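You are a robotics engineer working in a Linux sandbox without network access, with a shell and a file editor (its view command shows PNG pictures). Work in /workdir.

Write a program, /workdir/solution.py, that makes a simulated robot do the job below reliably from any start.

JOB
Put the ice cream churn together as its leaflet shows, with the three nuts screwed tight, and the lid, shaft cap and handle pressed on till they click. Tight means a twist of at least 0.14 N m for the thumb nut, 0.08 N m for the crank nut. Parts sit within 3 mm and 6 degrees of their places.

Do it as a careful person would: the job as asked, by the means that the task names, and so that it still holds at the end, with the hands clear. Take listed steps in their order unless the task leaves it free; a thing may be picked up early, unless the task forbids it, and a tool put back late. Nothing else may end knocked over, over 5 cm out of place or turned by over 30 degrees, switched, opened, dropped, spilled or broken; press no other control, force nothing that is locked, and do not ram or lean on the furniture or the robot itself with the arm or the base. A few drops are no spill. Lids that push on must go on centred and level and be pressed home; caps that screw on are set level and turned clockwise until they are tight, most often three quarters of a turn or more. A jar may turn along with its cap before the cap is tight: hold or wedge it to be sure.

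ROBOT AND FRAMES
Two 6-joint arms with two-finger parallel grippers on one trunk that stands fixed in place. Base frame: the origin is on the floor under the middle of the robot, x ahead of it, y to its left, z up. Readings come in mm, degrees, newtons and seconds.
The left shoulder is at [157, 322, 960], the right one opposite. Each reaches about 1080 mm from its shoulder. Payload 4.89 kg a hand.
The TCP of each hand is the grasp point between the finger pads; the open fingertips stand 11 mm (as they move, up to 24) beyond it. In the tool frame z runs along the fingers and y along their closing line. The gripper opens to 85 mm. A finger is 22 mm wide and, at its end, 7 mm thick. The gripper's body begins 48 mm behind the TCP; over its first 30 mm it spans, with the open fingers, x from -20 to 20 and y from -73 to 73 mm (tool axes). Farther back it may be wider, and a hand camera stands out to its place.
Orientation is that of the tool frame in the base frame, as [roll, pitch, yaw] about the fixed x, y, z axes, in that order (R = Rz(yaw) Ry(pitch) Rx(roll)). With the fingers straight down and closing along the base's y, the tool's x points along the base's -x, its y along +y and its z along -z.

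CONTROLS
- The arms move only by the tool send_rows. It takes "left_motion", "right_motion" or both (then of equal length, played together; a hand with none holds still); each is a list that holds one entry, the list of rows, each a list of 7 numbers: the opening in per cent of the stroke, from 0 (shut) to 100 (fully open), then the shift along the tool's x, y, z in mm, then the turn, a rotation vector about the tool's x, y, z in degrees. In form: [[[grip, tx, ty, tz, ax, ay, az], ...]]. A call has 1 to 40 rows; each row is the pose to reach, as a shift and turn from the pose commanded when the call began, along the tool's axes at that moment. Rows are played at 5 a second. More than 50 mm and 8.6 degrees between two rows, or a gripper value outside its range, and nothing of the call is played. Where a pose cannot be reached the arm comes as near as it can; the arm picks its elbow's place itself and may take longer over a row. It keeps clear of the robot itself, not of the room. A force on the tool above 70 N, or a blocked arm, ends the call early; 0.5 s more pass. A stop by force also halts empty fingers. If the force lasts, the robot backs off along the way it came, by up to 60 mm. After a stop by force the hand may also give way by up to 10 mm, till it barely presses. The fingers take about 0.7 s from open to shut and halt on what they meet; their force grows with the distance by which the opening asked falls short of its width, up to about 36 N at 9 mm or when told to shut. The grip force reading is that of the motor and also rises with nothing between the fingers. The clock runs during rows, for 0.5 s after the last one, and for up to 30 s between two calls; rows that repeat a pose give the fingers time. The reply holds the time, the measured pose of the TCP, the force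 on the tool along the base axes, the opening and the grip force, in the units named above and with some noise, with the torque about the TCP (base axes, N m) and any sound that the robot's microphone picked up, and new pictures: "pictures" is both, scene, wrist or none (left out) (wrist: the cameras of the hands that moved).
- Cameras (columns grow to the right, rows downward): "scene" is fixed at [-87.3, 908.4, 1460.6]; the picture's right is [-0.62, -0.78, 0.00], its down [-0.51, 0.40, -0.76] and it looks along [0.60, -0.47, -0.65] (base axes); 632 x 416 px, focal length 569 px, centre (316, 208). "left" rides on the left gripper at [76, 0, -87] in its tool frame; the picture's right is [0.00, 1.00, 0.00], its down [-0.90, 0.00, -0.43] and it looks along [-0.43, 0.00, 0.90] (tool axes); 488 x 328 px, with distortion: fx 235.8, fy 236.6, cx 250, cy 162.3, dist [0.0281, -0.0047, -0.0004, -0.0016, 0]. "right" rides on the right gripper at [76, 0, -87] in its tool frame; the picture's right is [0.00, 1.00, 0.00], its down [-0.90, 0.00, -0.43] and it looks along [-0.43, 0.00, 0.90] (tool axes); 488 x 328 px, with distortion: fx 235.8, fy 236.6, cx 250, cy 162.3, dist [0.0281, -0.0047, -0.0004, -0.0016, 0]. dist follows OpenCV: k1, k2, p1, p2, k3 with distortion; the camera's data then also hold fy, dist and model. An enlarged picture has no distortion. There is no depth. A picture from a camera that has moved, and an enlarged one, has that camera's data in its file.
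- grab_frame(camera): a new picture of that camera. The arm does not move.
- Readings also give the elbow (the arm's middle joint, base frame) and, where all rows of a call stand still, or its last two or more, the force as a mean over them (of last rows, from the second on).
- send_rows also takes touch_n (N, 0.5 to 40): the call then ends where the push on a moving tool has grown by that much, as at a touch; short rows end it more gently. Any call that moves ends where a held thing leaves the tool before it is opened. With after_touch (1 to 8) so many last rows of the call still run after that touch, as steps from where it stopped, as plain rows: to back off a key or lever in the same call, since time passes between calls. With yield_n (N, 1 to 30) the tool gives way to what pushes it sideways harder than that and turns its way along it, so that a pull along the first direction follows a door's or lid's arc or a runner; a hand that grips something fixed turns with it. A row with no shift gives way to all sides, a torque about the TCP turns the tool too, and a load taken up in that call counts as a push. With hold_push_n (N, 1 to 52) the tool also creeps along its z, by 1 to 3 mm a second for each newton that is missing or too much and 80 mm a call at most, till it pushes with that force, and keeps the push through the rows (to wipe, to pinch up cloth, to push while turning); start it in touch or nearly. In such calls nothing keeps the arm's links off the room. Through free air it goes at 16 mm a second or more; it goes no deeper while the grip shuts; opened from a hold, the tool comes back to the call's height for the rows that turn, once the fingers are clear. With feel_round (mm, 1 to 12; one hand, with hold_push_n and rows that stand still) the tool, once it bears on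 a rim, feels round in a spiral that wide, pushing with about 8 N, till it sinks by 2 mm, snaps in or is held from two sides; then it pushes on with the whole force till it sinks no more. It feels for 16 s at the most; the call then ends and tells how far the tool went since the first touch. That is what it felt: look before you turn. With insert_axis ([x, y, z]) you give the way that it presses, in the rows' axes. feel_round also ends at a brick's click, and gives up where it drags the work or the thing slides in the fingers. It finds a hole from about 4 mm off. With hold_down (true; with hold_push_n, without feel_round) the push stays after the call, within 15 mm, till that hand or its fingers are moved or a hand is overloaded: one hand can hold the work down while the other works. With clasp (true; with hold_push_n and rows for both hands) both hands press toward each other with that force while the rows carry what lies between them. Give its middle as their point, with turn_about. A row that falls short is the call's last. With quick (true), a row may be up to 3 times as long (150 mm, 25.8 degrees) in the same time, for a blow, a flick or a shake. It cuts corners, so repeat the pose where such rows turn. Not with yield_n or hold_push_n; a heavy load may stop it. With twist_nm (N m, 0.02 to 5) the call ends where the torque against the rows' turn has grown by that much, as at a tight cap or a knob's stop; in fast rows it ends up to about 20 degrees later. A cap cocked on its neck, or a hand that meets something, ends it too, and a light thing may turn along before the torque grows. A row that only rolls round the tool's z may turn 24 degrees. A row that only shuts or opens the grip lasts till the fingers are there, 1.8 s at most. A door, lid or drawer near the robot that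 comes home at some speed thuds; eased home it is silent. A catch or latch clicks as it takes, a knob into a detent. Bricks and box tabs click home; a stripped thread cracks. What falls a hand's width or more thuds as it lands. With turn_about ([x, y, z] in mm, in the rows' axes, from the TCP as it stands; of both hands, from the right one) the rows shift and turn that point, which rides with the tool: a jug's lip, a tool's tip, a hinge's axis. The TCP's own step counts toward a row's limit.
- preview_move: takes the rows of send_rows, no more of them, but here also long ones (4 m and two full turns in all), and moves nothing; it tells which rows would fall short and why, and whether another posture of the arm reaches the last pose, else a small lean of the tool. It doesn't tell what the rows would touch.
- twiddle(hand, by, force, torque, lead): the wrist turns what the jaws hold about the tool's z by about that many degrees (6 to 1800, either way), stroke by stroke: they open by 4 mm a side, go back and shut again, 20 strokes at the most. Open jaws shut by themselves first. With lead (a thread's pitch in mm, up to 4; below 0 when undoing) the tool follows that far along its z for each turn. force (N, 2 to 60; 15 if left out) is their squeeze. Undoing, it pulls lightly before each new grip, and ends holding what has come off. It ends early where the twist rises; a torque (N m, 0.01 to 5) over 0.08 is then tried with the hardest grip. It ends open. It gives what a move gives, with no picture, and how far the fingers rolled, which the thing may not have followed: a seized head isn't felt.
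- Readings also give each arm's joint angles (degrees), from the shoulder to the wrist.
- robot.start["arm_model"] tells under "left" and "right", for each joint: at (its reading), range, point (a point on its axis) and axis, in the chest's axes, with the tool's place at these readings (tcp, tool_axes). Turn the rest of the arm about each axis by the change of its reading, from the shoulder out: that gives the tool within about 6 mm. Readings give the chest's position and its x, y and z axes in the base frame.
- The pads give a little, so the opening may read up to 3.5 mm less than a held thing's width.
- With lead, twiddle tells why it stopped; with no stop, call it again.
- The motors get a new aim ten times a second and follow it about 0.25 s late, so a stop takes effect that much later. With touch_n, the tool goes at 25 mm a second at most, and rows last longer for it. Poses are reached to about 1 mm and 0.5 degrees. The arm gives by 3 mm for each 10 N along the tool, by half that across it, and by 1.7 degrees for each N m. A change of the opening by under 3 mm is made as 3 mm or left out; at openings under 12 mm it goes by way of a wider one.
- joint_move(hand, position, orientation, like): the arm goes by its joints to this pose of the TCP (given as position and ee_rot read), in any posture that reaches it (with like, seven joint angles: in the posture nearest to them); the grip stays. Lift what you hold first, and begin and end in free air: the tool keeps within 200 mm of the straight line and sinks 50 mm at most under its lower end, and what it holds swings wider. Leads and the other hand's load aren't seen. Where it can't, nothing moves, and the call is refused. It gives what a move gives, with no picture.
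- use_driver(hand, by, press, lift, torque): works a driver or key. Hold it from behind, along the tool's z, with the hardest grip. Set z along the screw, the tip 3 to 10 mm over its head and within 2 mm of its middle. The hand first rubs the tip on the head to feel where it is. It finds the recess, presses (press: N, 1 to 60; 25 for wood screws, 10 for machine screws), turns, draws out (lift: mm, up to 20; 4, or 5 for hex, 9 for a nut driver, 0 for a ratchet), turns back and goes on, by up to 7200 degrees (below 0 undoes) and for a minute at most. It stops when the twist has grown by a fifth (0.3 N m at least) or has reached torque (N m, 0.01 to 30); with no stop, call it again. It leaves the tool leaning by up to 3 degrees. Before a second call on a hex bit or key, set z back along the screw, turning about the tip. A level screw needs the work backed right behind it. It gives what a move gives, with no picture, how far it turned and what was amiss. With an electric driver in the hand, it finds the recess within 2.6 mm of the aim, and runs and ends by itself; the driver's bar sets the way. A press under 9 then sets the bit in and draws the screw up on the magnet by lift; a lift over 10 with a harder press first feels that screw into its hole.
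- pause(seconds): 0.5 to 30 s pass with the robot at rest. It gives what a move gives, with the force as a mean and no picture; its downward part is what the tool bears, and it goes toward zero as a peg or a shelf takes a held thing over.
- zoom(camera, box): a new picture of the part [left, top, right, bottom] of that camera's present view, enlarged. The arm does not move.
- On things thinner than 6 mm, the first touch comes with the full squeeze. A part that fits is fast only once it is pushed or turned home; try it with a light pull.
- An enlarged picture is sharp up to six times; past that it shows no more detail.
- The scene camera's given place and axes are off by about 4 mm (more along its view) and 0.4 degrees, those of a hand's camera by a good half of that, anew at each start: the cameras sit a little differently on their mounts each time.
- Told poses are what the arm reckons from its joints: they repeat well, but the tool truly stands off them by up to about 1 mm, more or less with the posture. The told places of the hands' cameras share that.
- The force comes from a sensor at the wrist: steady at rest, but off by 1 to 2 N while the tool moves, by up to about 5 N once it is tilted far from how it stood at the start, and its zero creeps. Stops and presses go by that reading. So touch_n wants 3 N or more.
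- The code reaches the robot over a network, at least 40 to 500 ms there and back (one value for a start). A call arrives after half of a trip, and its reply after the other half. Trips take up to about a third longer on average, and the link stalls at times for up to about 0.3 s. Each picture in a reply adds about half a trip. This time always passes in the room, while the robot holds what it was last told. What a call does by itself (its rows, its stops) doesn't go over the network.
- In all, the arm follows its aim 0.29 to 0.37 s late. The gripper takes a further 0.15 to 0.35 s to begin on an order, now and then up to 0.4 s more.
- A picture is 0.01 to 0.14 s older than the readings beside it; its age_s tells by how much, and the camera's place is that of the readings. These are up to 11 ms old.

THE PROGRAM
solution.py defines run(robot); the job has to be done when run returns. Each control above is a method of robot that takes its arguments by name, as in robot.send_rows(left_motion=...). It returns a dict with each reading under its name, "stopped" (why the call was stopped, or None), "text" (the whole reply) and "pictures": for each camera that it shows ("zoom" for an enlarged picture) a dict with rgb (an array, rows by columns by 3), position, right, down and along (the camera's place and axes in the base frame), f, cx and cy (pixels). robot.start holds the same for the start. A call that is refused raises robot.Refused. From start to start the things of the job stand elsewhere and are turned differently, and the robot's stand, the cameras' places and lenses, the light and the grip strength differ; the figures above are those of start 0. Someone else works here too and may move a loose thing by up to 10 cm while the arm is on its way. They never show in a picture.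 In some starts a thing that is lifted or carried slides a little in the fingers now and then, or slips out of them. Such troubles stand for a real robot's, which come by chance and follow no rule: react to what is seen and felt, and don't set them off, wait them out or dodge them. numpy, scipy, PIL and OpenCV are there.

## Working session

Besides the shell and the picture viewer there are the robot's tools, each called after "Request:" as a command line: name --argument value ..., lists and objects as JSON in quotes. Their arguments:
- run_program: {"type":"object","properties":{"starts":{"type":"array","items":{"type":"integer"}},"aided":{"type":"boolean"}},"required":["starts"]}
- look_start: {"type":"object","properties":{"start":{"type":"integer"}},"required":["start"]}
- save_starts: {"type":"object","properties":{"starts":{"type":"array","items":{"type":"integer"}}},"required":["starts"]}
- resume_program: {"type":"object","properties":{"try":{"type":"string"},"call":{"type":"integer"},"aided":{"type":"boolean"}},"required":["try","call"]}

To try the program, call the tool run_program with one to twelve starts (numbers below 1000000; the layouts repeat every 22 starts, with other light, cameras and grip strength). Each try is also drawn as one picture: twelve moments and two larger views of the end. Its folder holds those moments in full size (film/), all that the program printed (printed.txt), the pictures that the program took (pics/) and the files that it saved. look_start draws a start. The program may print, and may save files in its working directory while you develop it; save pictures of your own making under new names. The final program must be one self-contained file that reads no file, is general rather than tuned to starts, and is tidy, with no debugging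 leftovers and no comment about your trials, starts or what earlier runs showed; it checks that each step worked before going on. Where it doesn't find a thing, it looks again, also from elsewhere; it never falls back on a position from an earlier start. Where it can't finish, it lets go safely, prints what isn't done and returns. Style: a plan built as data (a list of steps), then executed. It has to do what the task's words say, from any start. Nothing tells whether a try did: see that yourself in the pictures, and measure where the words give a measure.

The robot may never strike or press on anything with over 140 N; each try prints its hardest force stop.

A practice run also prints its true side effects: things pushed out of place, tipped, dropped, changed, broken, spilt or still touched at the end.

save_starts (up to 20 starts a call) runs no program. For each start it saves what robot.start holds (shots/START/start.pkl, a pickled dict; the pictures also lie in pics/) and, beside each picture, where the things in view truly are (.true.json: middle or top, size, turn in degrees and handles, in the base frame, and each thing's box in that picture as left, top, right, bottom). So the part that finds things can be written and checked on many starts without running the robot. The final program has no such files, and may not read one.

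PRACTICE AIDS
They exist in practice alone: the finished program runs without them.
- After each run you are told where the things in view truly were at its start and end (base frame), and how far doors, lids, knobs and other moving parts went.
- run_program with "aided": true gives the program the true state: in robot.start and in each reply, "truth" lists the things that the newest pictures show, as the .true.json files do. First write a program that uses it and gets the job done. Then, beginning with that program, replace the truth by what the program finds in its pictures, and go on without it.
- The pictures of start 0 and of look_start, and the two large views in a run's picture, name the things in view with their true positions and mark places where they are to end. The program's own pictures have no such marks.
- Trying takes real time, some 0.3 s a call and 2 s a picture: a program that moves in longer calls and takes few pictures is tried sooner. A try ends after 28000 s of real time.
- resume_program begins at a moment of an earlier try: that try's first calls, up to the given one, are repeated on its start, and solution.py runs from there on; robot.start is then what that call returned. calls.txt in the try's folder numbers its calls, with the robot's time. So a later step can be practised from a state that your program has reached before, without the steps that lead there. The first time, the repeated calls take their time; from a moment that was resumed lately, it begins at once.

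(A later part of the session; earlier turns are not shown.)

View /workdir/tmp/m0.png

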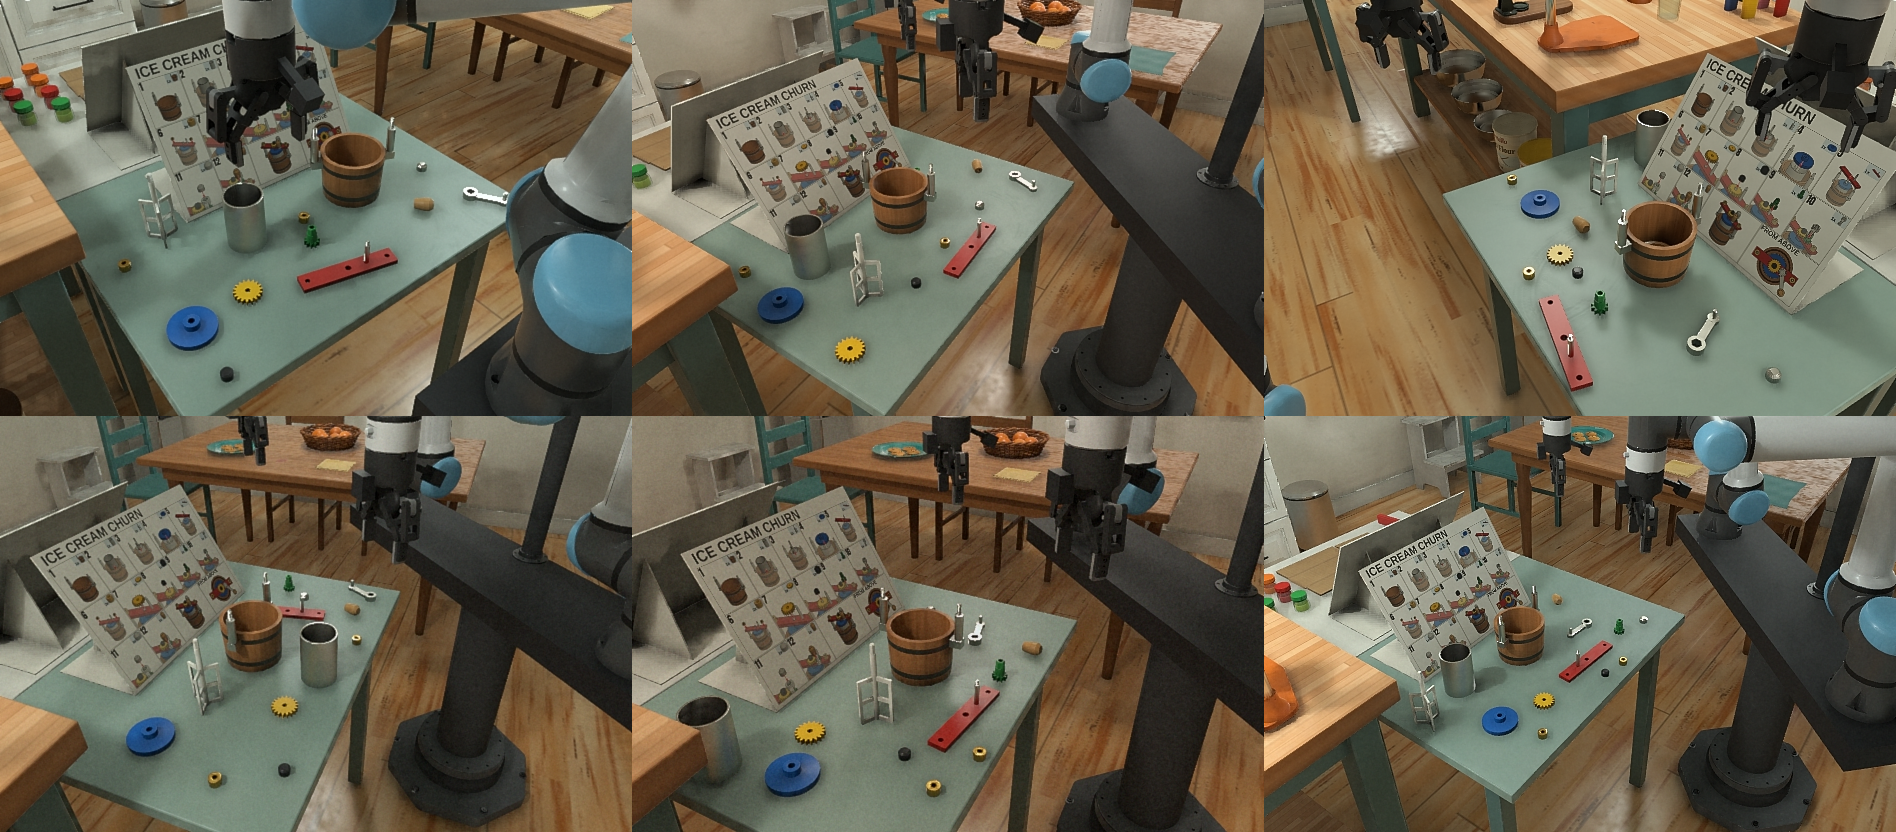

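```bash
cd /workdir; python3 - <<'EOF'
import json,pickle,numpy as np
for s in range(40):
    d=pickle.load(open(f'shots/{s}/start.pkl','rb'))
    th={}
    for c in ('scene','left','right'):
        for t in json.load(open(f'shots/{s}/pics/000_{c}.true.json'))['things']:
            th[(t['name'],tuple(t['centre']))]=t
    print('==',s,'L',d['left_position'],d['left_ee_rot'],'R',d['right_position'],d['right_ee_rot'],'chest',d['chest position'],'cam',d['pictures']['scene']['position'],d['pictures']['scene']['f'], len(th))
    if s<23:
        print('   ', '; '.join(f"{t['name'].replace('churn ','')} {int(t['centre'][0])},{int(t['centre'][1])},{int(t['foot_top_z'][0])} y{int(t['yaw'])}"+(f" T{t['tilt']}" if t['tilt'] else '') for t in th.values()))
EOF
```

```text
== 0 L [420.5, 587.9, 1070.2] [180.0, 0.0, 180.0] R [559.8, 32.5, 1074.7] [-180.0, 0.1, 180.0] chest [-0.1, -0.1, 960.0] cam [ -87.3  908.4 1460.6] 568.8 13
    tub 596,285,740 y-115; canister 602,532,740 y4; dasher 705,643,740 y12; gear bridge 426,439,740 y-105; large gear 491,603,740 y-76; small gear 522,443,740 y-133; crank 405,94,740 y-148; canister lid 482,711,740 y81; thumb nut 675,739,740 y8; thumb nut 582,416,740 y84; shaft cap 376,713,740 y-59; crank nut 558,118,740 y1; crank handle 463,212,732 y-45 T82
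== 1 L [542.8, 139.9, 1105.8] [180.0, 0.0, 180.0] R [567.8, -405.7, 1040.1] [-179.9, 0.1, -180.0] chest [0.0, 0.0, 960.1] cam [ 724.5  800.  1395.7] 483.6 14
    tub 646,-77,740 y-32; canister 840,48,740 y128; dasher 744,153,740 y141; gear bridge 516,61,740 y-131; large gear 774,270,740 y180; small gear 586,-223,740 y-146; crank 326,-160,740 y115; canister lid 893,143,740 y41; thumb nut 968,39,740 y128; thumb nut 567,34,740 y177; shaft cap 644,138,740 y-38; crank nut 460,-83,740 y115; crank handle 422,-249,732 y164 T82; leaflet 807,-220,740 y-135
== 2 L [686.0, 377.6, 1055.8] [-179.8, 0.0, -179.7] R [510.0, -233.0, 1123.1] [180.0, 0.0, 180.0] chest [-0.1, 0.1, 959.9] cam [ -83.5 -118.3 1471.8] 555.0 14
    tub 637,-73,740 y132; canister 967,-11,740 y55; dasher 810,69,740 y158; gear bridge 433,41,740 y-147; large gear 613,99,740 y-43; small gear 512,1,740 y-38; crank 502,-174,740 y-20; canister lid 744,180,740 y73; thumb nut 553,140,740 y-119; thumb nut 804,262,740 y112; shaft cap 578,56,740 y95; crank nut 449,-280,740 y57; crank handle 696,80,732 y122 T82; leaflet 790,-220,740 y-133
== 3 L [517.4, 216.9, 1037.9] [180.0, 0.0, -179.9] R [575.0, -259.7, 1073.3] [180.0, 0.1, 180.0] chest [0.0, 0.1, 959.8] cam [ 902.   800.3 1349.6] 470.2 14
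    tub 695,30,740 y-135; canister 600,150,740 y89; dasher 826,129,740 y30; gear bridge 572,-91,740 y147; large gear 695,206,740 y20; small gear 525,-201,740 y40; crank 366,-100,740 y-74; canister lid 928,178,740 y-45; thumb nut 851,313,740 y-151; thumb nut 477,80,740 y167; shaft cap 746,339,740 y5; crank nut 507,-140,740 y124; crank handle 429,-29,732 y-149 T82; leaflet 853,-156,740 y-136
== 4 L [496.6, 260.2, 1059.0] [-180.0, 0.0, -180.0] R [524.1, -198.5, 1016.0] [-180.0, 0.0, 180.0] chest [-0.0, -0.1, 959.9] cam [ 893.5  873.  1360.6] 565.8 14
    tub 649,5,740 y138; canister 1016,158,740 y-135; dasher 768,123,740 y108; gear bridge 619,170,740 y-142; large gear 874,131,740 y-133; small gear 518,78,740 y-114; crank 500,-83,740 y-122; canister lid 909,215,740 y50; thumb nut 719,309,740 y31; thumb nut 631,263,740 y-86; shaft cap 741,226,740 y-24; crank nut 567,-202,740 y108; crank handle 421,19,732 y-131 T82; leaflet 835,-158,740 y-136
== 5 L [525.4, 195.0, 1118.4] [180.0, 0.0, 180.0] R [624.4, -290.0, 1041.2] [-180.0, 0.0, 180.0] chest [0.1, 0.1, 959.9] cam [ 838.5 1223.  1656.9] 571.5 14
    tub 775,55,740 y-128; canister 931,168,740 y-137; dasher 997,280,740 y-159; gear bridge 617,124,740 y41; large gear 741,252,740 y143; small gear 506,13,740 y-94; crank 611,-12,740 y39; canister lid 845,298,740 y-37; thumb nut 758,355,740 y171; thumb nut 528,144,740 y-83; shaft cap 581,179,740 y177; crank nut 428,-24,740 y19; crank handle 650,-156,732 y-155 T82; leaflet 940,-77,740 y-134
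== 6 L [207.8, 912.9, 1036.5] [179.9, 0.0, 180.0] R [474.1, 14.5, 1116.0] [180.0, 0.0, -179.5] chest [-0.1, 0.0, 959.8] cam [ 178.5 1217.9 1476.8] 500.2 13
    tub 599,501,740 y94; canister 654,652,740 y-80; dasher 696,813,740 y-9; gear bridge 387,562,740 y-81; large gear 421,709,740 y-145; small gear 556,347,740 y108; crank 424,377,740 y94; canister lid 490,811,740 y12; thumb nut 384,788,740 y-91; thumb nut 495,711,740 y96; shaft cap 402,831,740 y-93; crank nut 491,319,740 y48; crank handle 648,312,732 y-58 T82
== 7 L [530.3, 181.2, 1109.9] [-180.0, 0.0, -180.0] R [524.9, -196.9, 1109.8] [-180.0, 0.0, -180.0] chest [0.0, -0.0, 959.9] cam [ 797.4  672.3 1518.7] 398.4 14
    tub 676,-8,740 y-134; canister 823,81,740 y-141; dasher 981,111,740 y157; gear bridge 484,54,740 y-135; large gear 603,-136,740 y165; small gear 537,-100,740 y178; crank 759,-69,740 y-140; canister lid 727,282,740 y-143; thumb nut 766,127,740 y109; thumb nut 718,141,740 y-98; shaft cap 792,356,740 y27; crank nut 572,28,740 y90; crank handle 397,-127,732 y177 T82; leaflet 843,-185,740 y-135
== 8 L [385.1, 474.0, 1033.3] [-180.0, -0.1, 179.9] R [472.2, 42.9, 1104.0] [179.9, 0.0, -180.0] chest [-0.1, -0.1, 960.0] cam [ -40.  1020.1 1375.6] 555.1 13
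    tub 607,535,740 y-3; canister 401,653,740 y97; dasher 437,763,740 y-43; gear bridge 390,395,740 y-85; large gear 505,659,740 y-21; small gear 619,167,740 y-160; crank 447,146,740 y-27; canister lid 538,758,740 y96; thumb nut 437,558,740 y-16; thumb nut 584,311,740 y-29; shaft cap 702,690,740 y-7; crank nut 363,180,740 y-35; crank handle 495,260,732 y115 T82
== 9 L [697.0, 359.8, 1057.2] [180.0, 0.0, 180.0] R [562.4, -189.0, 1019.5] [180.0, 0.0, -180.0] chest [0.1, 0.1, 960.0] cam [1064.3  784.7 1430.8] 471.2 14
    tub 762,37,740 y-158; canister 955,170,740 y-59; dasher 1097,153,740 y157; gear bridge 658,231,740 y-139; large gear 803,222,740 y28; small gear 611,-235,740 y31; crank 554,-114,740 y76; canister lid 891,337,740 y-162; thumb nut 726,199,740 y75; thumb nut 641,118,740 y-24; shaft cap 1020,229,740 y123; crank nut 564,103,740 y50; crank handle 526,0,732 y119 T82; leaflet 890,-127,740 y-135
== 10 L [685.9, 378.6, 1026.3] [-180.0, 0.0, -180.0] R [542.1, -141.8, 1022.6] [180.0, -0.1, 179.9] chest [-0.1, -0.2, 960.2] cam [ 140.9    9.6 1629.3] 569.1 14
    tub 662,57,740 y-136; canister 829,124,740 y-140; dasher 917,216,740 y170; gear bridge 586,240,740 y-142; large gear 732,234,740 y-179; small gear 717,-33,740 y-88; crank 470,-96,740 y-63; canister lid 789,318,740 y-62; thumb nut 739,464,740 y-7; thumb nut 539,91,740 y-120; shaft cap 674,321,740 y-60; crank nut 455,55,740 y-51; crank handle 438,-9,737 y-20 T81; leaflet 836,-118,740 y-135
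== 11 L [515.1, 221.8, 1073.1] [-179.9, 0.0, 180.0] R [534.5, -168.9, 1110.1] [180.0, 0.0, 179.9] chest [0.1, -0.1, 960.1] cam [ 879.8  816.5 1514.8] 408.5 13
    tub 706,63,740 y-130; canister 887,149,740 y-34; dasher 997,252,740 y-31; gear bridge 620,175,740 y-119; large gear 779,201,740 y5; small gear 462,75,740 y59; crank 565,-198,740 y-101; canister lid 833,392,740 y1; thumb nut 915,236,740 y131; thumb nut 832,-13,740 y108; shaft cap 959,200,740 y-118; crank nut 713,-112,740 y-115; crank handle 527,-28,732 y101 T82
== 12 L [566.3, 421.0, 1109.8] [180.0, 0.1, -179.9] R [537.4, -159.9, 1098.8] [180.0, 0.0, 180.0] chest [0.0, -0.1, 960.0] cam [-163.8  123.9 1381.8] 571.5 14
    tub 724,82,740 y-138; canister 884,137,740 y-133; dasher 916,292,740 y80; gear bridge 598,237,740 y-138; large gear 951,206,740 y137; small gear 482,52,740 y19; crank 569,-20,740 y-98; canister lid 760,344,740 y129; thumb nut 822,210,740 y-69; thumb nut 551,120,740 y58; shaft cap 1045,201,740 y133; crank nut 451,-43,740 y39; crank handle 656,208,732 y143 T82; leaflet 878,-79,740 y-135
== 13 L [513.9, 224.0, 1089.5] [180.0, 0.0, 180.0] R [520.4, -208.3, 1091.3] [180.0, 0.0, 180.0] chest [-0.1, -0.2, 960.0] cam [ 738.3  688.6 1647.3] 505.2 13
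    tub 683,47,740 y-35; canister 815,196,740 y-46; dasher 955,183,740 y-42; gear bridge 631,175,740 y-135; large gear 809,339,740 y169; small gear 620,-70,740 y148; crank 531,-15,740 y-113; canister lid 905,283,740 y127; thumb nut 613,223,740 y98; thumb nut 521,84,740 y-176; shaft cap 920,391,740 y-119; crank nut 793,-19,740 y-7; crank handle 587,-145,732 y95 T82
== 14 L [434.4, 572.3, 1034.7] [180.0, 0.0, 180.0] R [558.8, 43.4, 1031.0] [180.0, 0.1, -180.0] chest [-0.1, -0.1, 960.1] cam [  41.8  996.1 1447. ] 571.5 13
    tub 586,435,740 y88; canister 669,247,740 y179; dasher 651,661,740 y79; gear bridge 422,370,740 y132; large gear 493,575,740 y-149; small gear 622,106,740 y-132; crank 454,216,740 y159; canister lid 487,730,740 y80; thumb nut 622,574,740 y163; thumb nut 387,698,740 y-180; shaft cap 485,480,740 y46; crank nut 576,180,740 y-168; crank handle 410,73,732 y122 T82
== 15 L [519.9, 208.0, 1069.5] [-179.8, 0.1, -180.0] R [617.7, -239.2, 1027.1] [-179.9, -0.1, 180.0] chest [-0.1, 0.2, 959.9] cam [ 857.7  746.8 1565.8] 414.2 14
    tub 807,16,740 y149; canister 925,106,740 y-142; dasher 1016,185,740 y-118; gear bridge 826,248,740 y-142; large gear 900,417,740 y164; small gear 555,-86,740 y-155; crank 654,-176,740 y-96; canister lid 975,308,740 y-139; thumb nut 630,114,740 y151; thumb nut 690,144,740 y-114; shaft cap 884,193,740 y104; crank nut 699,94,740 y40; crank handle 634,-81,732 y-92 T82; leaflet 984,-114,740 y-135
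== 16 L [435.1, 469.1, 1118.5] [180.0, 0.0, 180.0] R [384.8, 50.6, 1097.7] [-180.0, 0.1, -180.0] chest [-0.1, -0.0, 960.1] cam [  38.  1045.1 1526.9] 533.1 13
    tub 638,485,740 y-91; canister 557,631,740 y162; dasher 473,744,740 y99; gear bridge 426,470,740 y-85; large gear 697,770,740 y-78; small gear 507,161,740 y-32; crank 636,339,740 y-2; canister lid 598,740,740 y-87; thumb nut 474,618,740 y-37; thumb nut 367,432,740 y93; shaft cap 386,734,740 y-129; crank nut 407,246,740 y-43; crank handle 514,348,732 y-156 T82
== 17 L [349.7, 899.5, 1108.8] [180.0, 0.0, -180.0] R [470.7, 58.0, 1063.4] [-180.0, 0.0, -180.0] chest [0.1, 0.0, 960.0] cam [ 190.6  -18.  1687.3] 539.3 13
    tub 630,576,740 y0; canister 705,724,740 y-111; dasher 784,910,740 y124; gear bridge 495,280,740 y0; large gear 498,728,740 y117; small gear 575,741,740 y90; crank 656,412,740 y-40; canister lid 473,884,740 y-79; thumb nut 438,712,740 y3; thumb nut 426,659,740 y-43; shaft cap 550,810,740 y-18; crank nut 488,576,740 y152; crank handle 429,545,732 y-125 T82
== 18 L [616.5, 216.4, 1031.1] [180.0, 0.1, 180.0] R [504.4, -244.5, 1093.1] [-180.0, -0.1, 180.0] chest [0.0, 0.2, 959.8] cam [-146.8  139.3 1362.3] 571.5 13
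    tub 702,26,740 y-135; canister 854,122,740 y-138; dasher 742,275,740 y41; gear bridge 619,163,740 y-133; large gear 484,47,740 y-171; small gear 545,-104,740 y-1; crank 644,-96,740 y-43; canister lid 805,395,740 y-33; thumb nut 809,202,740 y-63; thumb nut 612,77,740 y-90; shaft cap 584,206,740 y13; crank nut 691,164,740 y-165; crank handle 625,-171,732 y-99 T82
== 19 L [636.0, 294.8, 1088.2] [-180.0, 0.0, 180.0] R [686.5, -330.2, 1046.2] [-180.0, 0.0, 179.9] chest [-0.0, -0.1, 960.2] cam [  71.2   65.4 1620.3] 511.6 15
    tub 621,-88,740 y148; canister 796,31,740 y-168; dasher 762,332,740 y-50; gear bridge 548,106,740 y-137; large gear 945,158,740 y-111; small gear 630,223,740 y4; crank 549,-269,740 y46; canister lid 748,220,740 y-130; thumb nut 846,190,740 y-157; thumb nut 889,211,740 y26; shaft cap 567,52,740 y57; crank nut 359,-120,740 y64; crank handle 472,115,732 y134 T82; leaflet 821,-194,740 y-135; carton leaflet 1001,-344,740 y45
== 20 L [600.3, 244.4, 1091.7] [-180.0, 0.0, -180.0] R [661.2, -296.5, 1054.3] [180.0, 0.1, 180.0] chest [-0.1, 0.2, 959.8] cam [  68.2  -57.9 1633.2] 455.4 15
    tub 708,-33,740 y28; canister 768,132,740 y-43; dasher 939,164,740 y34; gear bridge 633,154,740 y26; large gear 872,227,740 y68; small gear 404,-27,740 y-45; crank 354,-92,740 y-178; canister lid 828,362,740 y148; thumb nut 843,99,740 y-72; thumb nut 471,-12,740 y-20; shaft cap 782,271,740 y136; crank nut 577,-115,740 y140; crank handle 494,84,732 y91 T82; leaflet 878,-150,740 y-135; carton leaflet 1037,-308,740 y45
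== 21 L [563.2, 314.1, 1105.6] [-180.0, 0.0, 180.0] R [593.5, -221.6, 1105.1] [179.9, -0.1, -179.9] chest [-0.1, -0.1, 960.0] cam [ 580.9  807.3 1509.4] 557.3 14
    tub 708,44,740 y-141; canister 662,327,740 y-150; dasher 944,177,740 y-6; gear bridge 505,61,740 y-165; large gear 574,-63,740 y-72; small gear 642,-90,740 y-36; crank 361,-26,740 y73; canister lid 828,153,740 y138; thumb nut 841,336,740 y124; thumb nut 550,208,740 y-91; shaft cap 874,289,740 y21; crank nut 602,-132,740 y54; crank handle 387,-110,737 y-163 T81; leaflet 843,-114,740 y-135
== 22 L [438.6, 531.1, 1096.1] [180.0, 0.0, -179.9] R [382.8, 65.0, 1120.6] [180.0, 0.0, 180.0] chest [0.0, -0.2, 960.0] cam [  61.9 1372.5 1627.1] 571.5 13
    tub 596,285,740 y-115; canister 602,532,740 y4; dasher 705,643,740 y12; gear bridge 426,439,740 y-105; large gear 491,603,740 y-76; small gear 522,443,740 y-133; crank 405,94,740 y-148; canister lid 482,711,740 y81; thumb nut 675,739,740 y8; thumb nut 582,416,740 y84; shaft cap 376,713,740 y-59; crank nut 558,118,740 y1; crank handle 463,212,732 y-45 T82
== 23 L [535.3, 167.3, 1033.8] [-180.0, 0.1, -180.0] R [611.5, -378.3, 1021.6] [180.0, 0.0, -180.0] chest [-0.1, 0.0, 960.0] cam [ 925.2  618.8 1504.2] 448.6 15
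== 24 L [615.6, 332.7, 1056.6] [-180.0, 0.0, -179.9] R [536.9, -161.5, 1079.7] [180.0, 0.0, 180.0] chest [-0.2, -0.1, 960.1] cam [-108.8 -134.6 1433.3] 554.9 14
== 25 L [535.8, 164.1, 1120.9] [180.0, 0.0, -180.0] R [591.1, -290.7, 1123.9] [179.9, 0.0, 180.0] chest [-0.2, -0.1, 960.0] cam [ 769.2  843.1 1436.8] 518.1 14
== 26 L [620.1, 390.3, 1020.0] [180.0, 0.0, -180.0] R [545.5, -129.0, 1122.2] [-180.0, 0.0, 180.0] chest [0.2, -0.1, 960.0] cam [  66.5   17.7 1605.3] 571.5 14
== 27 L [572.6, 347.8, 1104.2] [-180.0, 0.0, -179.9] R [522.3, -203.1, 1113.5] [180.0, 0.0, 180.0] chest [0.1, 0.1, 960.0] cam [ -55.   -63.5 1935.6] 571.5 13
== 28 L [207.8, 914.6, 1099.1] [180.0, 0.0, 180.0] R [558.9, 37.4, 1069.3] [179.9, 0.0, 180.0] chest [0.3, -0.1, 959.9] cam [  36.3  -78.3 1626. ] 571.2 13
== 29 L [507.9, 238.4, 1109.8] [180.0, 0.0, -179.9] R [656.4, -349.1, 1081.1] [-180.0, 0.0, 180.0] chest [-0.0, -0.1, 960.0] cam [-121.9  -78.1 1426.1] 546.6 15
== 30 L [535.6, 572.0, 1092.3] [179.9, 0.1, 180.0] R [558.9, 43.8, 1077.6] [180.0, 0.1, -180.0] chest [0.1, 0.1, 959.9] cam [ -17.8  842.2 1565.5] 571.5 14
== 31 L [519.2, 211.5, 1102.7] [180.0, 0.0, -180.0] R [543.7, -136.0, 1113.4] [-180.0, 0.0, -180.0] chest [0.0, 0.2, 960.0] cam [ 949.6  875.9 1377.3] 462.0 14
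== 32 L [608.1, 369.8, 1120.2] [-180.0, 0.0, 180.0] R [540.8, -147.7, 1021.4] [180.0, 0.0, 180.0] chest [0.0, -0.1, 960.0] cam [1090.8 1048.1 1597.9] 571.5 14
== 33 L [653.6, 352.4, 1050.6] [-180.0, 0.1, 179.9] R [526.6, -190.7, 1110.4] [179.9, 0.0, -179.9] chest [-0.1, -0.1, 959.9] cam [-210.5 -205.3 1781.3] 571.5 13
== 34 L [588.3, 397.6, 1023.8] [-180.0, 0.0, 180.0] R [549.1, -110.4, 1077.3] [-180.0, 0.0, -179.9] chest [-0.0, -0.0, 960.1] cam [ 776.7  962.6 1397.7] 571.5 14
== 35 L [670.0, 301.3, 1030.2] [-180.0, 0.0, -180.0] R [520.7, -207.5, 1093.0] [180.0, 0.0, -180.0] chest [0.1, -0.0, 959.9] cam [ -74.9  -54.5 1388.5] 571.5 13
== 36 L [398.4, 443.4, 1062.3] [-180.0, 0.0, 179.8] R [471.6, 53.8, 1090.6] [179.9, 0.0, -180.0] chest [0.1, -0.1, 959.9] cam [ 120.8 1034.4 1459.5] 481.8 13
== 37 L [695.8, 294.9, 1052.1] [180.0, 0.1, -179.9] R [525.1, -196.3, 1120.8] [-180.0, 0.0, 180.0] chest [-0.1, -0.0, 959.9] cam [ 131.4 -177.4 1513.4] 542.5 13
== 38 L [351.2, 489.8, 1050.0] [179.9, 0.1, -180.0] R [468.5, 75.0, 1050.6] [-180.0, 0.0, -180.0] chest [0.1, -0.1, 960.1] cam [-154.3 1009.2 1386.9] 563.3 13
== 39 L [389.6, 516.5, 1107.9] [180.0, 0.0, 180.0] R [474.5, 10.8, 1098.7] [-180.0, 0.0, -180.0] chest [0.0, -0.1, 959.7] cam [ 148.9  -88.3 1661.2] 560.1 13
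```

```bash
cd /workdir; cat > solution.py <<'EOF'
import numpy as np
def run(robot):
    for box in [[40,60,290,300],[45,100,150,190],[110,85,215,170],[170,70,275,150],[70,165,175,250],[130,140,235,225],[185,115,290,200],[90,215,195,295],[160,185,265,265],[200,150,305,230]]:
        r=robot.zoom(camera='scene',box=box)
EOF
```

```text
(no output)
```

Request:
run_program --starts '[4]' --aided true

```text
start 4: the program ran to its end; ended at 5 s after 10 calls; force stops 0; side effects: none; picture: runs/004_start4/film.png
truly, at the start (base frame, mm): churn tub middle [649.0, 5.0, 820.0], turned 138.0 degrees; churn canister middle [1016.0, 158.0, 794.0], turned -135.0 degrees; churn dasher middle [768.0, 123.0, 814.0], turned 108.0 degrees; gear bridge middle [619.0, 170.0, 770.0], turned -142.0 degrees; large gear middle [874.0, 131.0, 745.0], turned -133.0 degrees; small gear middle [518.0, 78.0, 760.0], turned -114.0 degrees; churn crank middle [500.0, -83.0, 753.0], turned -122.0 degrees; canister lid middle [909.0, 215.0, 751.0], turned 50.0 degrees; thumb nut middle [719.0, 309.0, 747.0], turned 31.0 degrees; thumb nut middle [631.0, 263.0, 747.0], turned -86.0 degrees; shaft cap middle [741.0, 226.0, 747.0], turned -24.0 degrees; crank nut middle [567.0, -202.0, 748.0], turned 108.0 degrees; crank handle middle [421.0, 19.0, 752.0], turned -131.0 degrees; churn leaflet middle [835.0, -158.0, 873.0], turned -136.0 degrees
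truly, at the end (base frame, mm): churn tub middle [649.0, 5.0, 820.0], turned 138.0 degrees; churn canister middle [1016.0, 158.0, 794.0], turned -135.0 degrees; churn dasher middle [768.0, 123.0, 814.0], turned 108.0 degrees; gear bridge middle [619.0, 170.0, 770.0], turned -142.0 degrees; large gear middle [874.0, 131.0, 745.0], turned -133.0 degrees; small gear middle [518.0, 78.0, 760.0], turned -114.0 degrees; churn crank middle [500.0, -83.0, 753.0], turned -122.0 degrees; canister lid middle [909.0, 215.0, 751.0], turned 50.0 degrees; thumb nut middle [719.0, 309.0, 747.0], turned 31.0 degrees; thumb nut middle [631.0, 263.0, 747.0], turned -86.0 degrees; shaft cap middle [741.0, 226.0, 747.0], turned -24.0 degrees; crank nut middle [567.0, -202.0, 748.0], turned 108.0 degrees; crank handle middle [421.0, 19.0, 752.0], turned -131.0 degrees; churn leaflet middle [835.0, -158.0, 873.0], turned -136.0 degrees
```

View /workdir/runs/004_start4/pics/001_zoom.png

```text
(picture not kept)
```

View /workdir/runs/004_start4/film.png

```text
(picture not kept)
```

```bash
cd /workdir; mkdir -p dev; cat > dev/base0.py <<'EOF'
import numpy as np, cv2, pickle, json, os
from scipy.spatial.transform import Rotation as Rot
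def rpy(a): return Rot.from_euler('xyz',a,degrees=True).as_matrix()
def Rz(d): return Rot.from_euler('z',d,degrees=True).as_matrix()
def Ry(d): return Rot.from_euler('y',d,degrees=True).as_matrix()
def Rx(d): return Rot.from_euler('x',d,degrees=True).as_matrix()
DOWN=rpy([180,0,180])
def down(yaw): return Rz(yaw)@DOWN
class Bot:
    def __init__(s,robot):
        s.r=robot; s.last=dict(robot.start); s.grip={'left':100,'right':100}; s.n=0
    def call(s,name,**k):
        r=getattr(s.r,name)(**k); s.last.update(r); return r
    def pose(s,h): return np.array(s.last[h+'_position'],float),rpy(s.last[h+'_ee_rot'])
    def rows(s,h,p,R,grip=None,step=45,ang=8,base=None):
        p0,R0=base or s.pose(h)
        if grip is None: grip=s.grip[h]
        s.grip[h]=grip
        d=R0.T@(np.array(p,float)-p0); v=Rot.from_matrix(R0.T@R).as_rotvec(degrees=True)
        n=int(max(1,np.ceil(np.linalg.norm(d)/step),np.ceil(np.linalg.norm(v)/ang)))
        return [[grip,*(d*i/n).tolist(),*(v*i/n).tolist()] for i in range(1,n+1)]
    def move(s,h,p,R=None,grip=None,step=45,ang=8,**k):
        if R is None: R=s.pose(h)[1]
        while True:
            rows=s.rows(h,p,R,grip,step,ang)
            r=s.call('send_rows',**{h+'_motion':[rows[:39]+[rows[:39][-1]]]},**k)
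            if len(rows)<=39 or r['stopped']: break
        q,Q=s.pose(h)
        print('move',h,np.round(p,1),'err',np.round(q-p,1),np.round(Rot.from_matrix(Q@R.T).as_rotvec(degrees=True),1),'F',r.get(h+'_ft_force'),'stop',r['stopped'],'t',r['time_s'])
        return r
    def look(s,h,target,dist,yaw=0,pitch=0):
        R=Rz(yaw)@Ry(-pitch)@DOWN
        along=R@np.array([-0.43,0,0.903]); c=np.array(target)-along*dist
        return s.move(h,c-R@np.array([76,0,-87.]),R)
    def zoom(s,cam,box):
        return s.r.zoom(camera=cam,box=[float(b) for b in box])
def truth(d,name):
    return [t for t in (d['truth']['things'] if isinstance(d['truth'],dict) else d['truth']) if t['name']==name]
EOF
cat > dev/e1.py <<'EOF'
def run(robot):
    b=Bot(robot)
    print(os.getcwd(), os.listdir('.'))
    print(robot.start['truth'])
    n=np.array([np.cos(np.radians(134)),np.sin(np.radians(134)),0])
    b.move('left',[450,450,1150])
    b.look('right',[835,-158,890],330,yaw=-46,pitch=33)
    r=robot.grab_frame(camera='right')
    print(r['text'])
    for y in (60,130,200):
        for x in (100,200,300):
            b.zoom('right',[x,y,x+110,y+76])
EOF
cat dev/base0.py dev/e1.py > solution.py
```

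```text
(no output)
```

Request:
run_program --starts '[4]' --aided true

```text
start 4: the program ran to its end; ended at 9 s after 12 calls; force stops 0; side effects: none; picture: runs/005_start4/film.png
truly, at the start (base frame, mm): churn tub middle [649.0, 5.0, 820.0], turned 138.0 degrees; churn canister middle [1016.0, 158.0, 794.0], turned -135.0 degrees; churn dasher middle [768.0, 123.0, 814.0], turned 108.0 degrees; gear bridge middle [619.0, 170.0, 770.0], turned -142.0 degrees; large gear middle [874.0, 131.0, 745.0], turned -133.0 degrees; small gear middle [518.0, 78.0, 760.0], turned -114.0 degrees; churn crank middle [500.0, -83.0, 753.0], turned -122.0 degrees; canister lid middle [909.0, 215.0, 751.0], turned 50.0 degrees; thumb nut middle [719.0, 309.0, 747.0], turned 31.0 degrees; thumb nut middle [631.0, 263.0, 747.0], turned -86.0 degrees; shaft cap middle [741.0, 226.0, 747.0], turned -24.0 degrees; crank nut middle [567.0, -202.0, 748.0], turned 108.0 degrees; crank handle middle [421.0, 19.0, 752.0], turned -131.0 degrees; churn leaflet middle [835.0, -158.0, 873.0], turned -136.0 degrees
truly, at the end (base frame, mm): churn tub middle [649.0, 5.0, 820.0], turned 138.0 degrees; churn canister middle [1016.0, 158.0, 794.0], turned -135.0 degrees; churn dasher middle [768.0, 123.0, 814.0], turned 108.0 degrees; gear bridge middle [619.0, 170.0, 770.0], turned -142.0 degrees; large gear middle [874.0, 131.0, 745.0], turned -133.0 degrees; small gear middle [518.0, 78.0, 760.0], turned -114.0 degrees; churn crank middle [500.0, -83.0, 753.0], turned -122.0 degrees; canister lid middle [909.0, 215.0, 751.0], turned 50.0 degrees; thumb nut middle [719.0, 309.0, 747.0], turned 31.0 degrees; thumb nut middle [631.0, 263.0, 747.0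], turned -86.0 degrees; shaft cap middle [741.0, 226.0, 747.0], turned -24.0 degrees; crank handle middle [421.0, 19.0, 752.0], turned -131.0 degrees; churn leaflet middle [835.0, -158.0, 873.0], turned -136.0 degrees
/workdir/runs/005_start4 ['.link', 'solution.py', 'printed.txt', 'pics']
[{'name': 'churn tub', 'centre': [649.0, 5.0, 820.0], 'size': [168.0, 126.0, 160.0], 'yaw': 138.0, 'tilt': 0, 'foot_top_z': [740.0, 900.0]}, {'name': 'churn canister', 'centre': [1016.0, 158.0, 794.0], 'size': [72.0, 72.0, 108.0], 'yaw': -135.0, 'tilt': 0, 'foot_top_z': [740.0, 848.0]}, {'name': 'churn dasher', 'centre': [768.0, 123.0, 814.0], 'size': [57.0, 50.0, 149.0], 'yaw': 108.0, 'tilt': 0, 'foot_top_z': [740.0, 889.0]}, {'name': 'gear bridge', 'centre': [619.0, 170.0, 770.0], 'size': [178.0, 34.0, 60.0], 'yaw': -142.0, 'tilt': 0, 'foot_top_z': [740.0, 800.0]}, {'name': 'large gear', 'centre': [874.0, 131.0, 745.0], 'size': [49.0, 49.0, 10.0], 'yaw': -133.0, 'tilt': 0, 'foot_top_z': [740.0, 750.0]}, {'name': 'small gear', 'centre': [518.0, 78.0, 760.0], 'size': [28.0, 29.0, 40.0], 'yaw': -114.0, 'tilt': 0, 'foot_top_z': [740.0, 780.0]}, {'name': 'churn crank', 'centre': [500.0, -83.0, 753.0], 'size': [88.0, 29.0, 27.0], 'yaw': -122.0, 'tilt': 0, 'foot_top_z': [740.0, 767.0]}, {'name': 'canister lid', 'centre': [909.0, 215.0, 751.0], 'size': [80.0, 80.0, 23.0], 'yaw': 50.0, 'tilt': 0, 'foot_top_z': [740.0, 763.0]}, {'name': 'thumb nut', 'centre': [719.0, 309.0, 747.0], 'size': [21.0, 21.0, 14.0], 'yaw': 31.0, 'tilt': 0, 'foot_top_z': [740.0, 754.0]}, {'name': 'thumb nut', 'centre': [631.0, 263.0, 747.0], 'size': [21.0, 21.0, 14.0], 'yaw': -86.0, 'tilt': 0, 'foot_top_z': [740.0, 754.0]}, {'name': 'shaft cap', 'centre': [741.0, 226.0, 747.0], 'size': [20.0, 20.0, 14.0], 'yaw': -24.0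, 'tilt': 0, 'foot_top_z': [740.0, 754.0]}, {'name': 'crank nut', 'centre': [567.0, -202.0, 748.0], 'size': [22.0, 22.0, 16.0], 'yaw': 108.0, 'tilt': 0, 'foot_top_z': [740.0, 756.0]}, {'name': 'crank handle', 'centre': [421.0, 19.0, 752.0], 'size': [26.0, 26.0, 37.0], 'yaw': -131.0, 'tilt': 82, 'foot_top_z': [732.0, 773.0]}, {'name': 'churn leaflet', 'centre': [835.0, -158.0, 873.0], 'size': [420.0, 193.0, 265.0], 'yaw': -136.0, 'tilt': 0, 'foot_top_z': [740.0, 1005.0]}]
move left [ 450  450 1150] err [-0.7  0.4 -0.3] [-0.1 -0.1 -0. ] F [-0.1, -0.5, -0.2] stop None t 2.0
move right [ 716.8  -35.6 1031.1] err [-0.4 -0.1 -0.9] [-0.  0.  0.] F [1.6, 0.5, 0.7] stop None t 4.8
taken
```

```bash
cd /workdir; cat > dev/mont.py <<'EOF'
import sys,glob
from PIL import Image, ImageDraw
def mont(files,out,cols=3,rot=False,scale=1):
    ims=[Image.open(f).convert('RGB') for f in files]
    if rot: ims=[i.rotate(180) for i in ims]
    if scale!=1: ims=[i.resize((int(i.width*scale),int(i.height*scale)),Image.LANCZOS) for i in ims]
    w=max(i.width for i in ims);h=max(i.height for i in ims)
    W=Image.new('RGB',(w*cols,h*((len(ims)+cols-1)//cols)))
    for j,im in enumerate(ims):
        ImageDraw.Draw(im).text((3,3),files[j].split('/')[-1][:-4],fill=(255,255,0))
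        W.paste(im,((j%cols)*w,(j//cols)*h))
    W.save(out)
if __name__=='__main__':
    a=sys.argv[1:]; cols=3;rot=False;scale=1
    while a[0].startswith('-'):
        o=a.pop(0)
        if o=='-r': rot=True
        elif o[1]=='c': cols=int(o[2:])
        elif o[1]=='s': scale=float(o[2:])
    mont(a[1:],a[0],cols,rot,scale)
EOF
ls runs/005_start4/pics/*.png; python3 dev/mont.py -r tmp/a.png $(ls -r runs/005_start4/pics/*zoom.png)
```

```text
runs/005_start4/pics/000_left.png
runs/005_start4/pics/000_right.png
runs/005_start4/pics/000_scene.png
runs/005_start4/pics/003_right.png
runs/005_start4/pics/005_zoom.png
runs/005_start4/pics/006_zoom.png
runs/005_start4/pics/007_zoom.png
runs/005_start4/pics/008_zoom.png
runs/005_start4/pics/009_zoom.png
runs/005_start4/pics/010_zoom.png
runs/005_start4/pics/011_zoom.png
runs/005_start4/pics/012_zoom.png
runs/005_start4/pics/013_zoom.png
```

View /workdir/tmp/a.png

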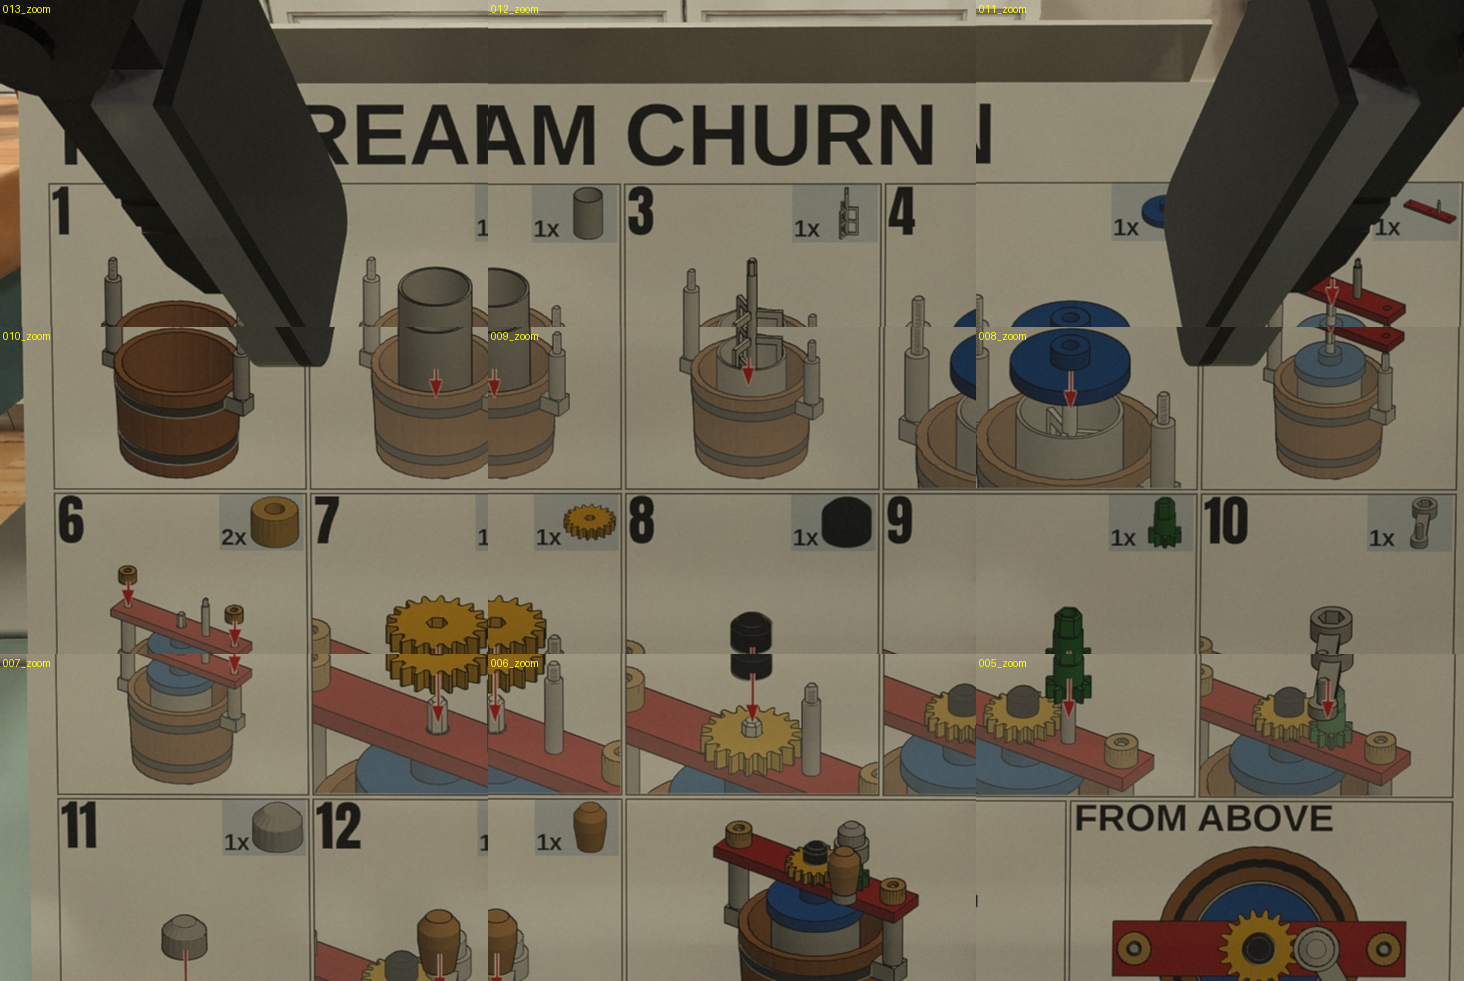

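```bash
cd /workdir; cat >> dev/base0.py <<'EOF'
def handcam(b,h):
    p,R=b.pose(h)
    return dict(position=p+R@np.array([76,0,-87.]),right=R@np.array([0,1.,0]),down=R@np.array([-0.902,0,-0.4316]),along=R@np.array([-0.4316,0,0.902]),f=235.8,cx=250,cy=162.3)
def proj(c,P):
    d=np.asarray(P,float)-c['position']; z=d@c['along']
    return np.stack([c['cx']+c['f']*(d@c['right'])/z,c['cy']+c['f']*(d@c['down'])/z],-1)
def zoom_at(b,h,P,mm):
    c=handcam(b,h); u,v=proj(c,P); z=(np.array(P)-c['position'])@c['along']
    hh=max(27.5,mm/2*c['f']/z); ww=hh*488/328
    return b.zoom(h,[max(0,u-ww),max(0,v-hh),min(488,u+ww),min(328,v+hh)])
EOF
cat > dev/e1.py <<'EOF'
def run(robot):
    b=Bot(robot)
    T={t['name']+('2' if i==9 else ''):np.array(t['centre']) for i,t in enumerate(robot.start['truth'])}
    b.move('left',[450,450,1150])
    b.look('right',[812,-135,815],250,yaw=-46,pitch=33)
    r=robot.grab_frame(camera='right')
    for y in (30,100,170):
        for x in (40,140,240,340):
            b.zoom('right',[x,y,x+110,y+76])
EOF
cat dev/base0.py dev/e1.py > solution.py
```

```text
(no output)
```

Request:
run_program --starts '[4]' --aided true

```text
start 4: the program ran to its end; ended at 10 s after 15 calls; force stops 0; side effects: none; picture: runs/006_start4/film.png
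truly, at the start (base frame, mm): churn tub middle [649.0, 5.0, 820.0], turned 138.0 degrees; churn canister middle [1016.0, 158.0, 794.0], turned -135.0 degrees; churn dasher middle [768.0, 123.0, 814.0], turned 108.0 degrees; gear bridge middle [619.0, 170.0, 770.0], turned -142.0 degrees; large gear middle [874.0, 131.0, 745.0], turned -133.0 degrees; small gear middle [518.0, 78.0, 760.0], turned -114.0 degrees; churn crank middle [500.0, -83.0, 753.0], turned -122.0 degrees; canister lid middle [909.0, 215.0, 751.0], turned 50.0 degrees; thumb nut middle [719.0, 309.0, 747.0], turned 31.0 degrees; thumb nut middle [631.0, 263.0, 747.0], turned -86.0 degrees; shaft cap middle [741.0, 226.0, 747.0], turned -24.0 degrees; crank nut middle [567.0, -202.0, 748.0], turned 108.0 degrees; crank handle middle [421.0, 19.0, 752.0], turned -131.0 degrees; churn leaflet middle [835.0, -158.0, 873.0], turned -136.0 degrees
truly, at the end (base frame, mm): churn tub middle [649.0, 5.0, 820.0], turned 138.0 degrees; churn canister middle [1016.0, 158.0, 794.0], turned -135.0 degrees; churn dasher middle [768.0, 123.0, 814.0], turned 108.0 degrees; gear bridge middle [619.0, 170.0, 770.0], turned -142.0 degrees; large gear middle [874.0, 131.0, 745.0], turned -133.0 degrees; small gear middle [518.0, 78.0, 760.0], turned -114.0 degrees; churn crank middle [500.0, -83.0, 753.0], turned -122.0 degrees; canister lid middle [909.0, 215.0, 751.0], turned 50.0 degrees; thumb nut middle [719.0, 309.0, 747.0], turned 31.0 degrees; thumb nut middle [631.0, 263.0, 747.0], turned -86.0 degrees; shaft cap middle [741.0, 226.0, 747.0], turned -24.0 degrees; crank handle middle [421.0, 19.0, 752.0], turned -131.0 degrees; churn leaflet middle [835.0, -158.0, 873.0], turned -136.0 degrees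; carton leaflet middle [1037.0, -309.0, 873.0], turned 45.0 degrees
move left [ 450  450 1150] err [-0.5 -0.4 -0.1] [-0.1 -0.1 -0. ] F [0.3, 0.0, -0.3] stop None t 2.0
move right [741.2 -61.6 914.2] err [-0.1  0.1 -0.4] [-0.1  0.1  0.2] F [1.7, 0.7, 0.6] stop None t 4.8
```

```bash
cd /workdir; python3 dev/mont.py -r -c4 tmp/a.png $(ls -r runs/006_start4/pics/*zoom.png)
```

```text
(no output)
```

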